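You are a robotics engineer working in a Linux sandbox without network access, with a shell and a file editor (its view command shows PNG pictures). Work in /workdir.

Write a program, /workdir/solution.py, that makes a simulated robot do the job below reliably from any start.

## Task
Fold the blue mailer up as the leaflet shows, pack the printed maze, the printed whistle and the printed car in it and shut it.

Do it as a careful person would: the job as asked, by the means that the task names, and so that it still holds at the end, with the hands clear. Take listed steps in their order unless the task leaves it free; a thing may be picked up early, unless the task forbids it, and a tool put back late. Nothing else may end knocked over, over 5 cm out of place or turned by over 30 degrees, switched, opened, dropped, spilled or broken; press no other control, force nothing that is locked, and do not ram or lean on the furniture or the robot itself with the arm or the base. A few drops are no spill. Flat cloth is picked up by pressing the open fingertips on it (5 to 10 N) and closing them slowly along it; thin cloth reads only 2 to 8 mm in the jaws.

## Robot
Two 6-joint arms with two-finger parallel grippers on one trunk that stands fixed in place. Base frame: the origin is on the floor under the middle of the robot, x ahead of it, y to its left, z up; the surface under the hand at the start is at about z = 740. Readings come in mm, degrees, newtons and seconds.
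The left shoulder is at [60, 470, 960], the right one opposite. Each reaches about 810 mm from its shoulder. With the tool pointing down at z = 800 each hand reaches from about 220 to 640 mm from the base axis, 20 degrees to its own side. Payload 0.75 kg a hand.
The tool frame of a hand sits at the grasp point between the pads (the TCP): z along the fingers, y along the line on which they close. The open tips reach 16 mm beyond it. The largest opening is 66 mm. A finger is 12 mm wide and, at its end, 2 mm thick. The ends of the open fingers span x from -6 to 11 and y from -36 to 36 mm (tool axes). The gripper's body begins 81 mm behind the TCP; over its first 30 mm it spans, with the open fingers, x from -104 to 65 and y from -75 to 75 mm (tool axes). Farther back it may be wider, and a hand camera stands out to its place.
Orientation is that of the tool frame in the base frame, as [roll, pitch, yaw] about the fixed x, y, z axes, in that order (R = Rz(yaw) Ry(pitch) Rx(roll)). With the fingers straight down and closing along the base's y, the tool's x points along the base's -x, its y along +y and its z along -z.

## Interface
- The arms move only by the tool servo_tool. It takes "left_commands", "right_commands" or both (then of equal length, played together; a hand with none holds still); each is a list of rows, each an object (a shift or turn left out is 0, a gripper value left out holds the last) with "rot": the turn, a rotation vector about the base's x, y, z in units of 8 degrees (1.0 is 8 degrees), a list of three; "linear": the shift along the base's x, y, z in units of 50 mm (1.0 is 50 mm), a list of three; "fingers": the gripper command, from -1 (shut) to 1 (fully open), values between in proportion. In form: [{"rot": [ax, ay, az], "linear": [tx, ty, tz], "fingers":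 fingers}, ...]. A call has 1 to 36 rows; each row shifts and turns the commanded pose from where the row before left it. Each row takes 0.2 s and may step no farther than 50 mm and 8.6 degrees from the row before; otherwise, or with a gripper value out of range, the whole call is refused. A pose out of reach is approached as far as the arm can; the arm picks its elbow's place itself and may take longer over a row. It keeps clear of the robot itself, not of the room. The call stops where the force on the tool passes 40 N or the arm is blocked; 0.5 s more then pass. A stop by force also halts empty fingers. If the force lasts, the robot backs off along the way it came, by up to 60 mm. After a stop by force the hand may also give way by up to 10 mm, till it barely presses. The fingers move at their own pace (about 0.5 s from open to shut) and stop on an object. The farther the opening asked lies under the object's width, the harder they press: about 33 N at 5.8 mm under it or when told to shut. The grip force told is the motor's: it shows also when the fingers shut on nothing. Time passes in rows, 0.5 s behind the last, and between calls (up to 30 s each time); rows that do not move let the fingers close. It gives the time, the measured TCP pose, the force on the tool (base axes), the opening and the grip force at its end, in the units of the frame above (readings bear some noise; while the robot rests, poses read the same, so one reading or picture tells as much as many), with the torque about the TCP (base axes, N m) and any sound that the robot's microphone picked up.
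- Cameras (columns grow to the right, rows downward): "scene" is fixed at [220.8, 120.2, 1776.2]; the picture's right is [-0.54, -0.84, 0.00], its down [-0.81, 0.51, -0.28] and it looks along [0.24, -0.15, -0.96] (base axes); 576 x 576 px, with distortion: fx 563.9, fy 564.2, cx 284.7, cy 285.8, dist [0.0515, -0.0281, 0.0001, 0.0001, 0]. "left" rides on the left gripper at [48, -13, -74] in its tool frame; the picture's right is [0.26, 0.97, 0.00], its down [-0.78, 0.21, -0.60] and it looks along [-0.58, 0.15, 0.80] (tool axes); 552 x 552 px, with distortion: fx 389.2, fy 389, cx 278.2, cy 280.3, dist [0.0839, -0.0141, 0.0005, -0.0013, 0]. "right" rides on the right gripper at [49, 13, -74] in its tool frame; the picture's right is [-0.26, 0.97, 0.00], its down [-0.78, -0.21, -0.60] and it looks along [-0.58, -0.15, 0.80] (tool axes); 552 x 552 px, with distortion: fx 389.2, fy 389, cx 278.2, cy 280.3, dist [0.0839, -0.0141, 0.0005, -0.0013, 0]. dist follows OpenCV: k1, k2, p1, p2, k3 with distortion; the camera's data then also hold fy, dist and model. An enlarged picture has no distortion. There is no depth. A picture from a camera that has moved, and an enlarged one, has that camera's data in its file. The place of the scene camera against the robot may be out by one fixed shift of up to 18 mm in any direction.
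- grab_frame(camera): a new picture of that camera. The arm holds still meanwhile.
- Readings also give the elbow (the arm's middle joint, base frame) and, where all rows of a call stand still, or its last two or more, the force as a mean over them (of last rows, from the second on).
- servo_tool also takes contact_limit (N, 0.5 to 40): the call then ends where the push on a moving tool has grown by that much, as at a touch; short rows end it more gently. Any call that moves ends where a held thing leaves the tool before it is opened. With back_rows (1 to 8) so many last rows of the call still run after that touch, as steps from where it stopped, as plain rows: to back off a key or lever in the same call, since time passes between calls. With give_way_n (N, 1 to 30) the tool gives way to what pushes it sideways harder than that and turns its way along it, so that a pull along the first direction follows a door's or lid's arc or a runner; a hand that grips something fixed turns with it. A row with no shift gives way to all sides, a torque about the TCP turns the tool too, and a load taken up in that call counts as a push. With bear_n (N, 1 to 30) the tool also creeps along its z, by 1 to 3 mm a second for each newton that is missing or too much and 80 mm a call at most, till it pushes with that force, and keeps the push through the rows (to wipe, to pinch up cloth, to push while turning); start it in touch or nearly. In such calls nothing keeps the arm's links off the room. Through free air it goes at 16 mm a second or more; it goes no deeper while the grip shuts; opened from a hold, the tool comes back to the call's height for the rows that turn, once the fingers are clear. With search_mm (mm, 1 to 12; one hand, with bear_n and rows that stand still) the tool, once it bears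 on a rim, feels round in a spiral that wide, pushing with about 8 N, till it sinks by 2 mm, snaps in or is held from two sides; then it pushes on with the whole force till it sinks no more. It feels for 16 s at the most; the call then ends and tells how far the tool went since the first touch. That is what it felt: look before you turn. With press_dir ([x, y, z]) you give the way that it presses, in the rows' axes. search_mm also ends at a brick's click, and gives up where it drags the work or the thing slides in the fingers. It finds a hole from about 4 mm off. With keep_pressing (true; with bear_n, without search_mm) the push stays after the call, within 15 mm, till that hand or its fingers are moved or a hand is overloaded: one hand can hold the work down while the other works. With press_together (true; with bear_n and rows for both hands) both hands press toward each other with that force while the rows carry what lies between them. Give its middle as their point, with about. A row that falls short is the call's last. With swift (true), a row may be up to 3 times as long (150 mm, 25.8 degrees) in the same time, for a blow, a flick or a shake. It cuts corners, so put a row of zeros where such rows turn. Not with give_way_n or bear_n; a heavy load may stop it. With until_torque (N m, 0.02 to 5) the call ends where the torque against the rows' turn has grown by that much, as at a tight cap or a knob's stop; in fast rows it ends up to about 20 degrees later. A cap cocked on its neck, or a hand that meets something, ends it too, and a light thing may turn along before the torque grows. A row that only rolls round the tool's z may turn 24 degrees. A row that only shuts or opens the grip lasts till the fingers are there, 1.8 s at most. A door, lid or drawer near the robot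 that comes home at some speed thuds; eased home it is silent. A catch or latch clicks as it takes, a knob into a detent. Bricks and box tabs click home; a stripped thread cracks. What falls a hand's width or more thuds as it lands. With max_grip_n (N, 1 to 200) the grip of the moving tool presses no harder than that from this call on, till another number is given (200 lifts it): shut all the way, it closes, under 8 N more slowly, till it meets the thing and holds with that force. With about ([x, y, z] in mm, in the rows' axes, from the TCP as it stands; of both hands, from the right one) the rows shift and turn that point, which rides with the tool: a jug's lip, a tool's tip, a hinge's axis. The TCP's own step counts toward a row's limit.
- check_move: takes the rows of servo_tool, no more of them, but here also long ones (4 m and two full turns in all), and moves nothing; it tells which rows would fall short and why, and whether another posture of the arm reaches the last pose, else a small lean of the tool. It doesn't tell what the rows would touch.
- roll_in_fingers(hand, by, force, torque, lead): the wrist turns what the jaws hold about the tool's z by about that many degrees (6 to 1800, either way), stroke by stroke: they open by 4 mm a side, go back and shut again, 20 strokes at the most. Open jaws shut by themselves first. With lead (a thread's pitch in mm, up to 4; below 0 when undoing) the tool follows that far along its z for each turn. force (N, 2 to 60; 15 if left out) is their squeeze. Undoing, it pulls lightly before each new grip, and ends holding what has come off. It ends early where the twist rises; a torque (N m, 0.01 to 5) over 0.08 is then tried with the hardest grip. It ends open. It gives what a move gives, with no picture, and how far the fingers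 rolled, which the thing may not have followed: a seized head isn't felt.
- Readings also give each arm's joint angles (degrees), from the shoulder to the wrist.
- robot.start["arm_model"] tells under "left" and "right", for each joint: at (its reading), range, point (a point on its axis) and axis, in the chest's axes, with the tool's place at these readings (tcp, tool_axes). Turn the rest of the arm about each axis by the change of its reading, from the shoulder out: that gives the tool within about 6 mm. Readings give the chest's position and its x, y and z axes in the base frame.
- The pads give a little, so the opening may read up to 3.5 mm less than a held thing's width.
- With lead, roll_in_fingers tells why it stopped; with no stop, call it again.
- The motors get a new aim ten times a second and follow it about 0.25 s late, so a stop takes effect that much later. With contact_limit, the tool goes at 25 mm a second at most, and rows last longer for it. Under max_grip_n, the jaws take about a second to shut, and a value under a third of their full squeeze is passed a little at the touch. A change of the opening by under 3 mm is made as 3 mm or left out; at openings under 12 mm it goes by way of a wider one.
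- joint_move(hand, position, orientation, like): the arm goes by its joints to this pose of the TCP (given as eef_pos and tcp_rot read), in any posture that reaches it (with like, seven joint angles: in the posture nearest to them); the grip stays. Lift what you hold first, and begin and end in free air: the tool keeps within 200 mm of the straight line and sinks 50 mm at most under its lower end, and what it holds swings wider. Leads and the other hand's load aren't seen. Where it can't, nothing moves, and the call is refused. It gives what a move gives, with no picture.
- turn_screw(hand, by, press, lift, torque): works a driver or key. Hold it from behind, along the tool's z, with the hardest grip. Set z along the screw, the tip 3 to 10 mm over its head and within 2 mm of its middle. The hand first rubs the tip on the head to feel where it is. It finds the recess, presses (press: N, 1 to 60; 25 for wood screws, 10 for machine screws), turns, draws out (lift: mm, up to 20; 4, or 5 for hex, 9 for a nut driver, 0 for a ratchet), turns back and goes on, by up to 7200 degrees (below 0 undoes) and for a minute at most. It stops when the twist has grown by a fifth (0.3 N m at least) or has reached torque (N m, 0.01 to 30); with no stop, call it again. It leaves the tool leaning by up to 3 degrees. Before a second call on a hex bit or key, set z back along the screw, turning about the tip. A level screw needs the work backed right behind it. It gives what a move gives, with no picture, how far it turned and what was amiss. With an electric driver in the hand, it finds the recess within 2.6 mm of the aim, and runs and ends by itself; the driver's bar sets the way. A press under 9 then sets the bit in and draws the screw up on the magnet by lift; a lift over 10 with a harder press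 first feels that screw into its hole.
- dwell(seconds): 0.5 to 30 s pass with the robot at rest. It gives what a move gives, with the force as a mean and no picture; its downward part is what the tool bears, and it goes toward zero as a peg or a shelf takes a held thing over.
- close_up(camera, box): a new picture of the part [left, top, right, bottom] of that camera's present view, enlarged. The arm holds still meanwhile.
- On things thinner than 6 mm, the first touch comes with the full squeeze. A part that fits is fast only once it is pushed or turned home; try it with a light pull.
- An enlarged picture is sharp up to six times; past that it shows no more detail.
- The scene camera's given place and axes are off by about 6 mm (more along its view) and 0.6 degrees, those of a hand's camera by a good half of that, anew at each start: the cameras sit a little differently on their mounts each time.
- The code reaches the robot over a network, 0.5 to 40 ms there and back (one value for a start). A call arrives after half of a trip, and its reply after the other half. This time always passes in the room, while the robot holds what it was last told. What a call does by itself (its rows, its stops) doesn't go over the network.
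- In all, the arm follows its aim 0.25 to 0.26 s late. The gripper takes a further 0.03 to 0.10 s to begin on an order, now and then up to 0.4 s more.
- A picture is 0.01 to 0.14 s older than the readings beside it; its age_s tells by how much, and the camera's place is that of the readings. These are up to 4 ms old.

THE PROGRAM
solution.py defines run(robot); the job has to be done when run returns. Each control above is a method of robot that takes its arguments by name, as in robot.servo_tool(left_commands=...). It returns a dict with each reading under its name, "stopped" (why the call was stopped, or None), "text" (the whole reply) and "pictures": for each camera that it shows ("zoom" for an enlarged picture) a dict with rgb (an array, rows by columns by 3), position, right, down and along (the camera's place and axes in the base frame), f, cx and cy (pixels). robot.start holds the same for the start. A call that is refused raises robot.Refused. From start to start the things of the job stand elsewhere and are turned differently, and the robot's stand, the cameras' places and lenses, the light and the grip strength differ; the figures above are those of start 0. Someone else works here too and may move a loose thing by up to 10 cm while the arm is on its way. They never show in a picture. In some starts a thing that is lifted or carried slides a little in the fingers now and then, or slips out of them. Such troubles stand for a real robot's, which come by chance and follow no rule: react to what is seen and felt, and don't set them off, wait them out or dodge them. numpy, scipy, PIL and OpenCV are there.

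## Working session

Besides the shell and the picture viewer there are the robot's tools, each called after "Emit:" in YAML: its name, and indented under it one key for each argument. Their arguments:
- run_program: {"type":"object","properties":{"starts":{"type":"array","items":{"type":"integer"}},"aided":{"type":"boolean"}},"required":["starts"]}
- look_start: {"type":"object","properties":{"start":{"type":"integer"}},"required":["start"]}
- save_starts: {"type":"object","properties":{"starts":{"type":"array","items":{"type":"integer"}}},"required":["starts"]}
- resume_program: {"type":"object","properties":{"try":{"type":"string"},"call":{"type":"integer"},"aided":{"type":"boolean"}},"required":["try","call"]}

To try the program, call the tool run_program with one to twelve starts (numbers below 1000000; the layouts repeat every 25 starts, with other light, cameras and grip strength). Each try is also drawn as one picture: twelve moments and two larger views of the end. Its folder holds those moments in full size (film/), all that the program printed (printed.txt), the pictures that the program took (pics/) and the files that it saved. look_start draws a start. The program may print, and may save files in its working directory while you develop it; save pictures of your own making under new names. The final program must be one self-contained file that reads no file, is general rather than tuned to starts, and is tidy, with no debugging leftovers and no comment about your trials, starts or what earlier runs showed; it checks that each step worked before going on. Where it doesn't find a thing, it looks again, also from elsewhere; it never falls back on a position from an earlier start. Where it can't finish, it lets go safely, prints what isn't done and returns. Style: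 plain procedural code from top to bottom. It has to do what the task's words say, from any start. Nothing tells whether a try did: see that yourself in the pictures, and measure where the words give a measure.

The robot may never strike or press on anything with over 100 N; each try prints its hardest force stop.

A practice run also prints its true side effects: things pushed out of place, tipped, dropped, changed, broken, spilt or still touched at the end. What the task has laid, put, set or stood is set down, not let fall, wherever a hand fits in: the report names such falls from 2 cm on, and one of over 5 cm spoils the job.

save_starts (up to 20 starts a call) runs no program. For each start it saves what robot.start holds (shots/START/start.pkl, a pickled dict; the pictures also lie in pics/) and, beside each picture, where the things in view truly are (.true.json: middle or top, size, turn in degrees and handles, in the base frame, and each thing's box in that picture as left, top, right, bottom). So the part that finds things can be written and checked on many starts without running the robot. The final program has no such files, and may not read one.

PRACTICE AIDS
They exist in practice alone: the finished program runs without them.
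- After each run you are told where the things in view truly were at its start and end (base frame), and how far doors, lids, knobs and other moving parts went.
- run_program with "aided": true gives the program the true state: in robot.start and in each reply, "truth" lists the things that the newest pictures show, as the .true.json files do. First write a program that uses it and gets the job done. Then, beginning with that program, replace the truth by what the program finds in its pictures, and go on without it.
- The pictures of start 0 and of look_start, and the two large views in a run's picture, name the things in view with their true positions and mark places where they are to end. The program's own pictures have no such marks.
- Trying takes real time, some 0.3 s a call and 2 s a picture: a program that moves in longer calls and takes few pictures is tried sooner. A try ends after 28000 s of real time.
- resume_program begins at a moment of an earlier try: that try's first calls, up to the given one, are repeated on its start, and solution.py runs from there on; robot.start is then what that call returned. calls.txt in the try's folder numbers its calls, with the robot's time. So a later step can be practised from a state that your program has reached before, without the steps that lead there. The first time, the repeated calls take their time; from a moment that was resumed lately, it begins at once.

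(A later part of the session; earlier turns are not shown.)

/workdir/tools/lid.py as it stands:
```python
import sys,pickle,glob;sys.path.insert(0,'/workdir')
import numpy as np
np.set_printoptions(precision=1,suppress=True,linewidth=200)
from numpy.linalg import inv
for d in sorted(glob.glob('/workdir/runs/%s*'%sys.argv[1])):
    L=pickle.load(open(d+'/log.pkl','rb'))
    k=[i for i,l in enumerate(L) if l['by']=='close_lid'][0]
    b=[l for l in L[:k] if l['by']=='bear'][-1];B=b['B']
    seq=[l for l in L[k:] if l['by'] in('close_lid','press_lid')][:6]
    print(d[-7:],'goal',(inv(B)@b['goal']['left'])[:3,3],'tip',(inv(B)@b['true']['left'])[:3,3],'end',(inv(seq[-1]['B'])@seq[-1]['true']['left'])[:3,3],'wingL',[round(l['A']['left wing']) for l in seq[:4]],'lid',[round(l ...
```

```bash
cd /workdir && cat b.sh && wc -l src/*.py && awk 'length>120 {print FILENAME": "FNR": "length}' src/[1-6]*.py
```

```text
#!/bin/bash
# b.sh FIRST LAST ["RUNPREFIXES"] [extra.py]: dev build (resume state is matched automatically);  b.sh final: final build
cd /workdir; cat src/[1-6]_*.py > solution.py
[ "$1" = final ] && exit
cat src/harness.py $4 >> solution.py
echo "RANGE=($1,$2);RESUME='$3'" >> solution.py; python3 -m pyflakes solution.py 2>/dev/null | head
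python3 -c "import solution"
  228 src/1_model.py
  323 src/2_motion.py
  385 src/3_vision.py
  525 src/4_fold.py
  204 src/5_toys.py
  212 src/6_main.py
   91 src/harness.py
 1968 total
src/2_motion.py: 239: 123
src/3_vision.py: 336: 121
src/3_vision.py: 339: 122
src/3_vision.py: 347: 123
src/4_fold.py: 90: 122
src/4_fold.py: 92: 122
src/4_fold.py: 385: 121
src/5_toys.py: 29: 122
```

```bash
cd /workdir && python3 tools/ev.py 087 | grep -v "slip\|close:" | cut -c1-260; python3 tools/lid.py 087
```

```text
087_start28 == step 13 call 634 t 1504 real 898 ['misfit 0.50'] | drag x2, straighten back x1, straighten front x1, latch_side left x1, flatten_wing right x1, latch_side right x1
087_start30 == step 13 call 621 t 1510 real 896 ['misfit 0.34'] | drag x2, straighten back x1, straighten front x1, latch_side left x1, flatten_wing right x1, latch_side right x1
087_start36 == step 13 call 650 t 1566 real 922 ['misfit 0.52'] | drag x2, straighten back x1, straighten front x1, latch_side left x1, flatten_wing right x1, latch_side right x1
087_start39 == step 13 call 657 t 1568 real 913 ['misfit 0.36'] | drag x3, straighten back x1, straighten front x1, latch_side left x1, flatten_wing right x1, latch_side right x1
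087_start41 == step 13 call 641 t 1515 real 875 ['misfit 0.28'] | drag x2, straighten back x1, straighten front x1, latch_side left x1, flatten_wing right x1, latch_side right x1
087_start42 == step 13 call 666 t 1581 real 944 ['misfit 0.38'] | drag x3, straighten back x1, straighten front x1, latch_side left x1, flatten_wing right x1, latch_side right x1
087_start43 == step 13 call 655 t 1544 real 918 ['misfit 0.34'] | drag x3, straighten back x1, straighten front x1, latch_side left x1, flatten_wing right x1, latch_side right x1, pack whistle x2
087_start44 == step 13 call 684 t 1590 real 930 ['misfit 0.32'] | drag x4, straighten back x1, straighten front x1, latch_side left x1, flatten_wing right x1, latch_side right x1
087_start45 == step 13 call 673 t 1582 real 948 ['misfit 0.53'] | drag x3, pry_front x2, straighten back x1, straighten front x1, latch_side left x1, flatten_wing right x1, latch_side right x1
087_start46 == step 13 call 645 t 1518 real 876 ['misfit 0.73'] | set_aside car x2, recover x1, drag x2, straighten back x1, straighten front x1, latch_side left x1, flatten_wing right x1, latch_side right x1
     SETBACK 50 set_aside the car is not in the fingers
087_start47 == step 13 call 675 t 1586 real 925 ['misfit 0.40'] | drag x3, pry_front x2, straighten back x1, straighten front x1, latch_side left x1, flatten_wing right x1, latch_side right x1
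087_start48 == step 13 call 653 t 1547 real 886 ['misfit 0.35'] | drag x3, straighten back x1, straighten front x1, latch_side left x1, flatten_wing right x1, latch_side right x1
start28 goal [-3.2 87.1 75.6] tip [ 1.8 85.2 75.5] end [-37.7 356.4 194.2] wingL [100, 100, 100, 99] lid [70, 89, 91, 91, 91] topL 91 92 92 held -4.1
start30 goal [ 6.5 89.  76.4] tip [10.9 89.  76.4] end [-24.3 352.  195.3] wingL [95, 95, 95, 95] lid [71, 90, 91, 91, 91] topL 91 91 91 held -3.7
start36 goal [ 2.3 88.7 76.2] tip [ 6.  87.8 76. ] end [-33.4 360.2 186.3] wingL [98, 98, 98, 98] lid [70, 76, 90, 91, 92] topL 94 94 94 held -1.8
start39 goal [ 0.9 87.1 76.5] tip [ 4.4 85.7 76.4] end [-39. 356. 187.] wingL [97, 97, 97, 97] lid [68, 78, 89, 91, 91] topL 92 92 92 held -1.7
start41 goal [ 2.6 83.8 76.4] tip [ 2.  81.8 76.4] end [-24.7 353.9 194.8] wingL [98, 98, 98, 98] lid [72, 90, 91, 91, 91] topL 92 92 92 held -4.0
start42 goal [ 3.9 84.4 76.5] tip [ 5.3 83.  76.4] end [-37.7 352.3 187.2] wingL [97, 97, 97, 97] lid [71, 78, 90, 91, 91] topL 91 90 90 held -1.8
start43 goal [ 5.9 90.4 77.2] tip [ 8.  91.2 77. ] end [-30.4 357.5 197.7] wingL [97, 96, 96, 96] lid [72, 90, 91, 91, 91] topL 92 92 92 held -3.3
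start44 goal [ 1.7 82.5 75.5] tip [ 3.6 82.8 75.4] end [-24.9 351.9 195.9] wingL [98, 98, 98, 98] lid [71, 91, 91, 92, 92] topL 95 94 94 held -3.7
start45 goal [-0.  83.6 77.4] tip [ 5.9 83.1 77.4] end [-29.2 359.4 187.1] wingL [96, 95, 95, 95] lid [72, 76, 90, 91, 91] topL 95 94 94 held -1.4
start46 goal [ 3.8 89.1 76.3] tip [ 7.1 91.2 75.6] end [-28.7 356.6 195.2] wingL [97, 97, 97, 97] lid [73, 91, 91, 91, 91] topL 87 87 87 held -0.9
start47 goal [-0.2 86.4 76.6] tip [ 0.7 84.8 76.5] end [-52.1 352.3 190.9] wingL [96, 96, 96, 96] lid [70, 90, 91, 91, 91] topL 92 92 92 held -3.2
start48 goal [ 6.2 87.2 75.9] tip [ 7.5 88.9 75.8] end [-29.  351.4 195.5] wingL [97, 97, 97, 97] lid [72, 90, 91, 91, 91] topL 88 88 88 held -3.4
```

```bash
cd /workdir && cat src/1_model.py src/2_motion.py
```

```text
"""Fold the blue mailer as the leaflet shows, pack the three printed toys in it and shut it.

Units are mm, degrees and newtons. Poses are 4x4 matrices; a hand's pose is that of the point
midway between its fingertips. The box frame lies on the table under the middle of the mailer's
floor, with u toward the lid and v to the left. A hand's own coordinates (u, w, z) mirror v so
that w points to that hand's side.
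"""
import re
from collections import Counter
from contextlib import suppress
from types import SimpleNamespace

import cv2
import numpy as np
from numpy.linalg import inv, norm
from scipy.ndimage import map_coordinates
from scipy.optimize import least_squares
from scipy.spatial import cKDTree
from scipy.spatial.transform import Rotation

S = SimpleNamespace()  # all that is known about the robot and the job; run() fills it
U, V, Z = np.eye(3)
SIDE = {'left': 1, 'right': -1}
OTHER = {'left': 'right', 'right': 'left'}
TABLE = 740.0
CARD = 3.0
OPEN = 66.0


class Setback(Exception):
    """A move could not be made; the step may be tried again."""


class GiveUp(Exception):
    """The job cannot go on."""


# ---------------------------------------------------------------- geometry

def sin(angle):
    return np.sin(np.radians(angle))


def cos(angle):
    return np.cos(np.radians(angle))


def bearing(vector):
    return np.degrees(np.arctan2(vector[1], vector[0]))


def unit(vector):
    return np.asarray(vector, float) / (norm(vector, axis=-1, keepdims=True) + 1e-12)


def turn(vector):
    """Rotation matrix of a rotation vector in degrees."""
    return cv2.Rodrigues(np.radians(np.asarray(vector, float)))[0]


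def turn_vector(matrix):
    return Rotation.from_matrix(matrix).as_rotvec(degrees=True)


def axes(z, x):
    """Orientation with the given z axis and its x axis as near to x as can be."""
    z = unit(z)
    x = unit(x - z * np.dot(x, z))
    return np.stack([x, np.cross(z, x), z], 1)


def pose(rotation, position):
    matrix = np.eye(4)
    matrix[:3, :3], matrix[:3, 3] = rotation, position
    return matrix


def shift(vector):
    return pose(np.eye(3), vector)


def flat_pose(x, y, yaw, z=TABLE):
    return pose(turn(yaw * Z), [x, y, z])


def small_pose(values):
    return pose(turn(values[3:6]), values[:3])


def apply(frame, points):
    return np.asarray(points, float) @ frame[:3, :3].T + frame[:3, 3]


def up(frame, height):
    return shift(height * Z) @ frame


def back(frame, distance):
    return frame @ shift(-distance * Z)


def gap(a, b):
    """Distance and angle between two poses."""
    cosine = (np.sum(a[:3, :3] * b[:3, :3]) - 1) / 2
    return norm(a[:3, 3] - b[:3, 3]), np.degrees(np.arccos(np.clip(cosine, -1, 1)))


def blend(a, b, share):
    rotation = turn(share * turn_vector(b[:3, :3] @ a[:3, :3].T)) @ a[:3, :3]
    return pose(rotation, a[:3, 3] + share * (b[:3, 3] - a[:3, 3]))


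def sweep(start, end, step):
    """Values after start up to end, no more than step apart."""
    return np.linspace(start, end, int(abs(end - start) / step) + 2)[1:]


# ---------------------------------------------------------------- the mailer as hinged panels

WALL_U, WALL_W, HEIGHT = 59.0, 93.2, 65.0  # hinges of the walls, and their height
EAR_W, WING_W, LID_U, TUCK_U = 89.8, 82.2, 124.0, 238.6
EAR = [(62.2, 89.8), (62.2, 141.5), (66, 145.5), (106.5, 145.5), (120.5, 120.5), (122.8, 89.8)]
WING = [(126.7, 82.2), (128.5, 90), (139, 109), (149, 120), (166, 132), (176, 138.7), (213.5, 138.7), (233, 82.2)]
SLOT = [(19.4, 84.6), (44.3, 84.6), (44.3, 89.5), (19.4, 89.5)]


def ring(corners, flip_u=1, flip_v=1):
    """Mirrored polygon, counter-clockwise."""
    corners = np.array(corners, float) * [flip_u, flip_v]
    return corners if cv2.contourArea(corners.astype(np.float32), True) > 0 else corners[::-1]


def both_halves(half):
    return ring(half + [(u, -v) for u, v in half[::-1]])


def list_panels():
    """name: (parent, point on the hinge, hinge axis, outline in the flat blank)"""
    panels = {
        'floor': (None, None, None, both_halves([(-59, 93.2), (59, 93.2)])),
        'front': ('floor', -WALL_U * U, V,
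                  both_halves([(-59, 89.8), (-124, 89.8), (-124, 11), (-116.2, 7.8), (-113, 1)])),
        'back': ('floor', WALL_U * U, -V, both_halves([(59, 89.8), (124, 89.8)])),
        'lid': ('back', LID_U * U, -V, both_halves([(124, 82.2), (238.6, 82.2)])),
        'tuck': ('lid', TUCK_U * U, -V, both_halves([(238.6, 78), (277, 78), (288, 75), (296, 67), (299, 56)])),
    }
    for side, s in SIDE.items():
        for name, parent, hinge, outline, flip_u in (
                ('outer', 'floor', WALL_W, [(-60.6, 93.2), (60.6, 93.2), (60.6, 158.4), (-60.6, 158.4)], 1),
                ('top', side + ' outer', 158.4, [(-56.6, 158.4), (56.6, 158.4), (56.6, 164.9), (-56.6, 164.9)], 1),
                ('inner', side + ' top', 164.9, [(-56.5, 164.9), (56.5, 164.9), (53.5, 229.3), (-53.5, 229.3)], 1),
                ('front ear', 'front', EAR_W, EAR, -1), ('back ear', 'back', EAR_W, EAR, 1),
                ('wing', 'lid', WING_W, WING, 1)):
            panels[side + ' ' + name] = (parent, s * hinge * V, s * U, ring(outline, flip_u, s))
    return panels


PANELS = list_panels()
NAMES = list(PANELS)
SLOTS = [ring(SLOT, a, b)[::-1] for a in (1, -1) for b in (1, -1)]
MAP_ORIGIN = np.array([130, 240])


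def draw_blank():
    """Number of the panel at each half millimetre of the flat blank; -1 beside it."""
    picture = np.full((960, 870), -1, np.int16)
    for number, outline in [(k, PANELS[name][3]) for k, name in enumerate(NAMES)] + [(-1, slot) for slot in SLOTS]:
        cv2.fillPoly(picture, [np.round((outline + MAP_ORIGIN) * 2).astype(np.int32)], number)
    return picture


BLANK = draw_blank()


def panel_at(points):
    cells = np.clip((points[..., :2] + MAP_ORIGIN) * 2 + 0.5, 0, [869, 959]).astype(int)
    return BLANK[cells[..., 1], cells[..., 0]]


def sample_outlines():
    """Points along all panel edges: their panel, place, outward normal and whether the edge is a cut."""
    rows = []
    for number, name in enumerate(NAMES):
        for outline in [PANELS[name][3]] + (SLOTS if name == 'floor' else []):
            for a, b in zip(outline, np.roll(outline, -1, 0)):
                count, along = int(norm(b - a) / 5), unit(b - a)
                rows += [[number, *(a + (i + 0.5) / count * (b - a)), 0, along[1], -along[0], 0] for i in range(count)]
    rows = np.array(rows)
    points, normals = rows[:, 1:4], rows[:, 4:]
    return rows[:, 0].astype(int), points, normals, panel_at(points + normals) < 0


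EDGE_PANEL, EDGE_POINT, EDGE_NORMAL, EDGE_CUT = sample_outlines()


def panel_frames(box, angles):
    """For each panel, the pose that takes it from the flat blank to where it is."""
    frames = {'floor': up(box, CARD / 2)}
    for name in NAMES[1:]:
        parent, point, axis, _ = PANELS[name]
        rotation = turn(axis * angles[name])
        frames[name] = frames[parent] @ pose(rotation, point - rotation @ point)
    return np.array(list(frames.values()))


def panel_frame(name, changes=None):
    """A panel's pose in the box frame, with some fold angles changed."""
    return panel_frames(np.eye(4), {**S.angles, **(changes or {})})[NAMES.index(name)]


def carried_by(name):
    """The panel and all that hang on it."""
    return [name] + [n for child in NAMES if PANELS[child][0] == name for n in carried_by(child)]


def card_cloud():
    """Points all over the mailer as it stands."""
    grid = np.mgrid[-124:300:4, -230:231:4, 0:1].reshape(3, -1).T
    grid = grid[panel_at(grid) >= 0]
    points, owner = np.r_[grid, EDGE_POINT], np.r_[panel_at(grid), EDGE_PANEL]
    return place_points(panel_frames(S.box, S.angles), owner, points)


def place_points(frames, owner, points, directions=False):
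    turned = np.einsum('nij,nj->ni', frames[owner, :3, :3], points)
    return turned if directions else turned + frames[owner, :3, 3]


# ---------------------------------------------------------------- arms

UPPER_ARM, ELBOW_BEND, FOREARM, WRIST_TO_TIP, TCP_TO_TIP = 305.94, 11.31, 300.0, 216.0, 16.0
JOINT_LOW = np.array([-175, -104, 2, -175, 12, -175])  # the wrist stays bent one way, clear of its singularity
JOINT_HIGH = np.array([175, 70, 178, 175, 126, 175])
JOINT_PLAY = np.array([0.2, 0.62, 0.38, 0.2, 0.3, 0.27])  # degrees by which friction holds an unloaded joint back
JOINT_SAG = np.array([0, 0.18, 0.08, 0.55, 0, 0])  # degrees for each N m of the arm's weight
JOINT_STIFFNESS = np.array([1.9, 4.2, 4.0, 0.6, 1.3, 0.3])  # N m for each degree


def shoulder(hand):
    return np.array([60, 470.0 * SIDE[hand], 960])


def chain(hand, q):
    """Pose of the fingertips, and the points and axes of the six joints."""
    s, base = SIDE[hand], shoulder(hand)
    waist = turn(-s * q[0] * Z)
    elbow = base + UPPER_ARM * (waist @ turn((q[1] + ELBOW_BEND) * V))[:, 2]
    forearm = waist @ turn((q[1] + q[2]) * V)
    wrist = elbow + FOREARM * forearm[:, 2]
    rolled = forearm @ turn(-s * q[3] * Z)
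    tool = rolled @ turn(q[4] * V) @ turn(-s * q[5] * Z)
    return (pose(tool, wrist + WRIST_TO_TIP * tool[:, 2]), np.array([base, base, elbow, wrist, wrist, wrist]),
            np.array([-s * Z, waist[:, 1], waist[:, 1], -s * forearm[:, 2], rolled[:, 1], -s * tool[:, 2]]))


def forward(hand, q):
    return chain(hand, q)[0]


def inverse(hand, tips):
    """Joint angles for a pose of the fingertips, or for the nearest that the arm stretches to."""
    s = SIDE[hand]
    wrist = tips[:3, 3] - WRIST_TO_TIP * tips[:3, 2] - shoulder(hand)
    reach = np.clip(norm(wrist), 20, UPPER_ARM + FOREARM - 0.5)
    at_shoulder = np.degrees(np.arccos((UPPER_ARM ** 2 + reach ** 2 - FOREARM ** 2) / (2 * UPPER_ARM * reach)))
    at_wrist = np.degrees(np.arccos((FOREARM ** 2 + reach ** 2 - UPPER_ARM ** 2) / (2 * FOREARM * reach)))
    slope = bearing([wrist[2], norm(wrist[:2])])
    rest = (turn(bearing(wrist) * Z) @ turn((slope + at_wrist) * V)).T @ tips[:3, :3]
    return np.array([-s * bearing(wrist), slope - at_shoulder - ELBOW_BEND, at_wrist + at_shoulder + ELBOW_BEND,
                     -s * bearing(rest[:2, 2]), bearing([rest[2, 2], norm(rest[:2, 2])]),
                     -s * bearing([-rest[2, 0], rest[2, 1]])])


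def reachable(hand, tips, margin=0):
    q = inverse(hand, tips)
    stretch = norm(tips[:3, 3] - WRIST_TO_TIP * tips[:3, 2] - shoulder(hand))
    return (stretch < UPPER_ARM + FOREARM - 0.5 - margin
            and (q > JOINT_LOW + margin).all() and (q < JOINT_HIGH - margin).all())


def give(hand, q, push):
    """How far each joint yields to the arm's weight and to pushing with the fingertips."""
    tips, points, spin = chain(hand, q)
    weight = np.cross(spin, apply(tips, -106 * Z) - points)[:, 2]
    weight[1] += np.cross(spin[1], points[2] + points[3] / 2 - 1.5 * points[1])[2]
    weight[2] += np.cross(spin[2], (points[3] - points[2]) / 2)[2]
    return (JOINT_SAG * 8.83 * weight + np.cross(spin, tips[:3, 3] - points) @ push / JOINT_STIFFNESS) / 1000


def read_pose(hand):
    rotation = Rotation.from_euler('xyz', S.reading[hand + '_tcp_rot'], degrees=True).as_matrix()
    return back(pose(rotation, S.reading[hand + '_eef_pos']), -TCP_TO_TIP)


def true_pose(hand):
    return forward(hand, inverse(hand, read_pose(hand)) + S.offsets[hand])


def opening(hand):
    return S.reading[hand + '_width']


def call(control, **arguments):
    try:
        reply = getattr(S.robot, control)(**arguments)
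    except S.robot.Refused as refusal:
        raise Setback(str(refusal))
    if 'left_eef_pos' in reply:
        S.reading = {key: value for key, value in reply.items() if key != 'pictures'}
    S.clicks += str(reply.get('heard', '')).count('click')
    return reply


def dwell(seconds):
    call('dwell', seconds=seconds)


def jump(hand, tips):
    """Go by the robot's own planner; this also makes the commanded pose known."""
    q = inverse(hand, tips) - S.offsets[hand]
    tcp = back(forward(hand, q), TCP_TO_TIP)
    call('joint_move', hand=hand, position=tcp[:3, 3].tolist(), like=np.insert(q, 2, 0).tolist(),
         orientation=Rotation.from_matrix(tcp[:3, :3]).as_euler('xyz', degrees=True).tolist())
    S.command[hand], S.goal[hand], S.drift[hand], S.trail[hand] = tcp, true_pose(hand), np.zeros(6), []
    S.unsure.discard(hand)


def straight_way(start, stops, step):
    way = []
    for stop in stops:
        distance, angle = gap(start, stop)
        count = max(1, int(np.ceil(max(distance / step, angle / 6) - 1e-3)))
        way += [blend(start, stop, (i + 1) / count) for i in range(count)]
        start = stop
    return way


def joint_way(hand, start, stops):
    way, q = [], inverse(hand, start)
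    for stop in stops:
        change = inverse(hand, stop) - q
        poses = [forward(hand, q + share * change) for share in np.linspace(0, 1, 9)]
        distance, angle = 8 * np.max([gap(a, b) for a, b in zip(poses, poses[1:])], 0)
        count = int(max(distance / 35, angle / 7, abs(change).max() / 10)) + 1
        way += [forward(hand, q + (i + 1) / count * change) for i in range(count)]
        q = q + change
    return way


def servo_rows(hand, way, widths, push):
    """Rows that make the soft arm follow the way; each aims ahead by what the joints will yield."""
    rows, q = [], inverse(hand, S.goal[hand])
    for tips, width in zip(way, widths):
        q, before = inverse(hand, tips), q
        S.drift[hand] = np.clip(S.drift[hand] + (q - before) / 0.08, -1, 1)
        S.push[hand] = push(tips) if callable(push) else push
        friction = (JOINT_PLAY + 0.45 * abs(give(hand, q, 0 * Z))) * S.drift[hand]
        aim = q - S.offsets[hand] + friction + give(hand, q, S.push[hand])
        last, command = S.command[hand], back(forward(hand, aim), TCP_TO_TIP)
        distance, angle = gap(last, command)
        command = blend(last, command, 1 / max(1, distance / 49, angle / 8.4))
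        rows.append({'linear': ((command[:3, 3] - last[:3, 3]) / 50).tolist(),
                     'rot': (turn_vector(command[:3, :3] @ last[:3, :3].T) / 8).tolist()})
        if width is not None:
            rows[-1]['fingers'] = float(2 * width / OPEN - 1)
        S.command[hand], S.goal[hand] = command, tips
        S.trail[hand].append(tips)
    return rows


def play(ways, jaws=None, pushes=None, **options):
    """Run one pose a row with one hand or both. jaws: the opening, one for all rows or one for each."""
    for hand, way in ways.items():
        if not all(reachable(hand, tips) for tips in way):
            raise Setback('out of reach')
    count, pushes = max(len(way) for way in ways.values()), dict(pushes or {})
    ways = {hand: way + way[-1:] * (count - len(way)) for hand, way in ways.items()}
    widths = jaws if isinstance(jaws, list) else [jaws] * count
    working, first = list(ways), 0
    while first < count:
        part = slice(first, first + 36)
        rows = {hand + '_commands': servo_rows(hand, way[part], widths[part] if hand in working else [None] * 36,
                                               pushes.get(hand, 0 * Z)) for hand, way in ways.items()}
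        stopped = call('servo_tool', **rows, **options)['stopped']
        if not stopped:
            first += 36
            continue
        for hand in SIDE:  # a stop drops the commands of both hands
            q = inverse(hand, read_pose(hand))
            S.command[hand] = back(forward(hand, q + 0.75 * give(hand, q, 0 * Z)), TCP_TO_TIP)
            S.unsure.add(hand)
        row = re.search(r'row (\d+).*left the tool', stopped)
        if not row:
            S.goal = {hand: true_pose(hand) for hand in SIDE}
            raise Setback(stopped)
        first = min(first + int(row.group(1)), count - 1)  # card slipping between the fingers is no reason to halt
        for hand in set(SIDE) - set(ways):
            ways[hand], pushes[hand] = [S.goal[hand]] * count, S.push.get(hand, 0 * Z)


def go(hand, stops, step=15, jaws=None, push=0 * Z, **options):
    """Move through the stops on straight lines, step mm a row."""
    play({hand: straight_way(S.goal[hand], stops, step)}, jaws, {hand: push}, **options)


def stay(hand, rows=2, **options):
    go(hand, [S.goal[hand]] * rows, **options)


def held_back(hand, direction):
    """How far the hand has stayed behind its goal along a direction, as when it touches something."""
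    return (S.goal[hand][:3, 3] - true_pose(hand)[:3, 3]) @ direction


# ---------------------------------------------------------------- free ways

def loft(sections, step):
    """Surface points of a body given by sections (distance behind the fingertips, x from, x to, y from, y to)."""
    points = []
    for a, b in zip(sections, sections[1:]):
        layers = np.linspace(a, b, int((b[0] - a[0]) / step) + 2)
        for number, (depth, x0, x1, y0, y1) in enumerate(layers):
            points += [(x, y, -depth) for x in np.linspace(x0, x1, int((x1 - x0) / step) + 2)
                       for y in np.linspace(y0, y1, int((y1 - y0) / step) + 2)
                       if number in (0, len(layers) - 1) or x in (x0, x1) or y in (y0, y1)]
    return np.array(points)


def block(near, far, *section):
    return loft([(near, *section), (far, *section)], 10)


FINGER = loft([(0, -5, 6, 0, 2), (50, -24, 15, 5, 24), (72, -32, 25, 7, 26.5), (90, -25, 20, 5, 27)], 6)
HAND_BODY = np.r_[block(90, 118, -22, 18, -77, 77), block(118, 216, -30, 28, -32, 32),
                  block(110, 157, -120, -65, -25, 25), block(118, 150, -65, -22, -20, 20)]
HAND_CAMERA = np.r_[block(84, 110, 37, 61, -12, 12), block(98, 108, 18, 37, -4, 4)]
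TUBE = np.array([(30 * cos(a), 30 * sin(a), length) for a in range(0, 360, 36) for length in range(-25, 300, 20)])
CLUTTER_TOP = TABLE + 22
TRUNK_FRONT, TRUNK_MIDDLE, TRUNK_HALF = 175, 860, 30
LEAFLET_X = 615


def arm_cloud(hand, tips, width):
    """Points all over a hand and its forearm; without the fingers if width is None."""
    finger = FINGER[:0] if width is None else FINGER + width / 2 * V
    points = chain(hand, inverse(hand, tips))[1]
    return np.r_[apply(tips, np.r_[finger, finger * [1, -1, 1], HAND_BODY, HAND_CAMERA - 13 * SIDE[hand] * V]),
                 apply(pose(axes(points[2] - points[3], V + Z), points[3]), TUBE)]


def obstacles(hand):
    other = OTHER[hand]
    return cKDTree(np.r_[card_cloud(), arm_cloud(other, S.goal[other], opening(other))])


def clearance(hand, tips, width, tree, far=0):
    """Room between the arm and the mailer, the other arm, the trunk, the leaflet and the things on the table.

    far: the x of a toy that the hand is after; the table is known to be free that far out.
    """
    if not reachable(hand, tips):
        return -100
    points = arm_cloud(hand, tips, width)
    x, z = points[:, 0], points[:, 2]
    trunk = np.hypot(np.maximum(x - TRUNK_FRONT, 0), np.maximum(abs(z - TRUNK_MIDDLE) - TRUNK_HALF, 0))
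    leaflet = max(LEAFLET_X, far + 40) - x + (z - TABLE) / 5
    return min(tree.query(points, distance_upper_bound=40)[0].min(), trunk.min(), leaflet.min(), z.min() - CLUTTER_TOP, 40)


DETOURS = [(0, 0, 0), (0, 60, 40), (-50, 60, 60), (0, 130, 70), (-50, 140, 100), (0, 200, 100), (-100, 260, 60)]


def fly(hand, target, jaws=None, far=0):
    """Go through free air, by a detour to the hand's own side if need be."""
    tree, start = obstacles(hand), S.goal[hand]
    width = max(opening(hand), jaws or 0)
    wanted = min(24, *(clearance(hand, tips, width, tree, far) - 2 for tips in (start, target)))
    detours = [shift(np.multiply(detour, [1, SIDE[hand], 1])) for detour in DETOURS]
    best, best_way = min(5, max(wanted - 4, -10)), None
    for i, j in sorted(np.ndindex(len(detours), len(detours)), key=sum):
        stops = [detours[i] @ start] * (i > 0) + [detours[j] @ target] * (j > 0) + [target]
        if not all(reachable(hand, stop) for stop in stops):
            continue
        way, room = joint_way(hand, start, stops), 40
        for tips in way:
            room = min(room, clearance(hand, tips, width, tree, far))
            if room <= best:
                break
        if room > best:
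            best, best_way = room, way
            if room >= wanted:
                break
    if best_way is None:
        raise Setback('no free way')
    play({hand: best_way}, jaws)
    if gap(true_pose(hand), target)[0] > 8:  # the robot has shifted the command to keep clear of itself
        jump(hand, target)
    S.trail[hand] = [target]


def tilt(hand, out, near, yaw):
    """Orientation of a hand that leans to its own side by out and toward the robot by near.

    At yaw 0 its camera faces the robot, at 90 its own side, at 180 the far side of the table.
    """
    s = SIDE[hand]
    return turn([-s * out, -near, 0]) @ axes(-Z, np.array([cos(yaw), -s * sin(yaw), 0]))


def at(hand, place, leaning):
    """Pose from a hand's own box coordinates (u, w, z) and its (out, near, yaw)."""
    return S.box @ pose(tilt(hand, *leaning), np.multiply(place, [1, SIDE[hand], 1]))


def finger_at(tips, side, width=OPEN):
    """The pose that puts the finger on the given side of the hand where the middle of the tips was."""
    return tips @ shift(-np.sign(tips[:3, 1] @ side) * width / 2 * V)


def rest_pose(hand):
    return pose(tilt(hand, 0, 0, 180), [360, 340 * SIDE[hand], 930])


def fly_out(hand, target, jaws=None):
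    """Fly to a pose well clear of everything; there the commanded pose is made known again if a stop has lost it."""
    fly(hand, target, jaws)
    if hand in S.unsure:
        jump(hand, target)


def park(hand):
    if gap(S.goal[hand], rest_pose(hand))[0] > 40 or hand in S.unsure:
        fly_out(hand, rest_pose(hand))


def way_out(hand, tips):
    """From here on, the hand is to leave the work straight to this pose rather than the way it came."""
    S.trail[hand] = [tips, S.goal[hand]]


def retreat(hand):
    """Leave the work back along the way that led into it."""
    trail, S.trail[hand] = S.trail[hand], []
    if len(trail) > 1:
        nearest = int(np.argmin([sum(gap(S.goal[hand], tips)) for tips in trail]))
        go(hand, trail[nearest::-1], 20)
    S.trail[hand] = []
    if S.holder == hand:
        S.holder = None
```

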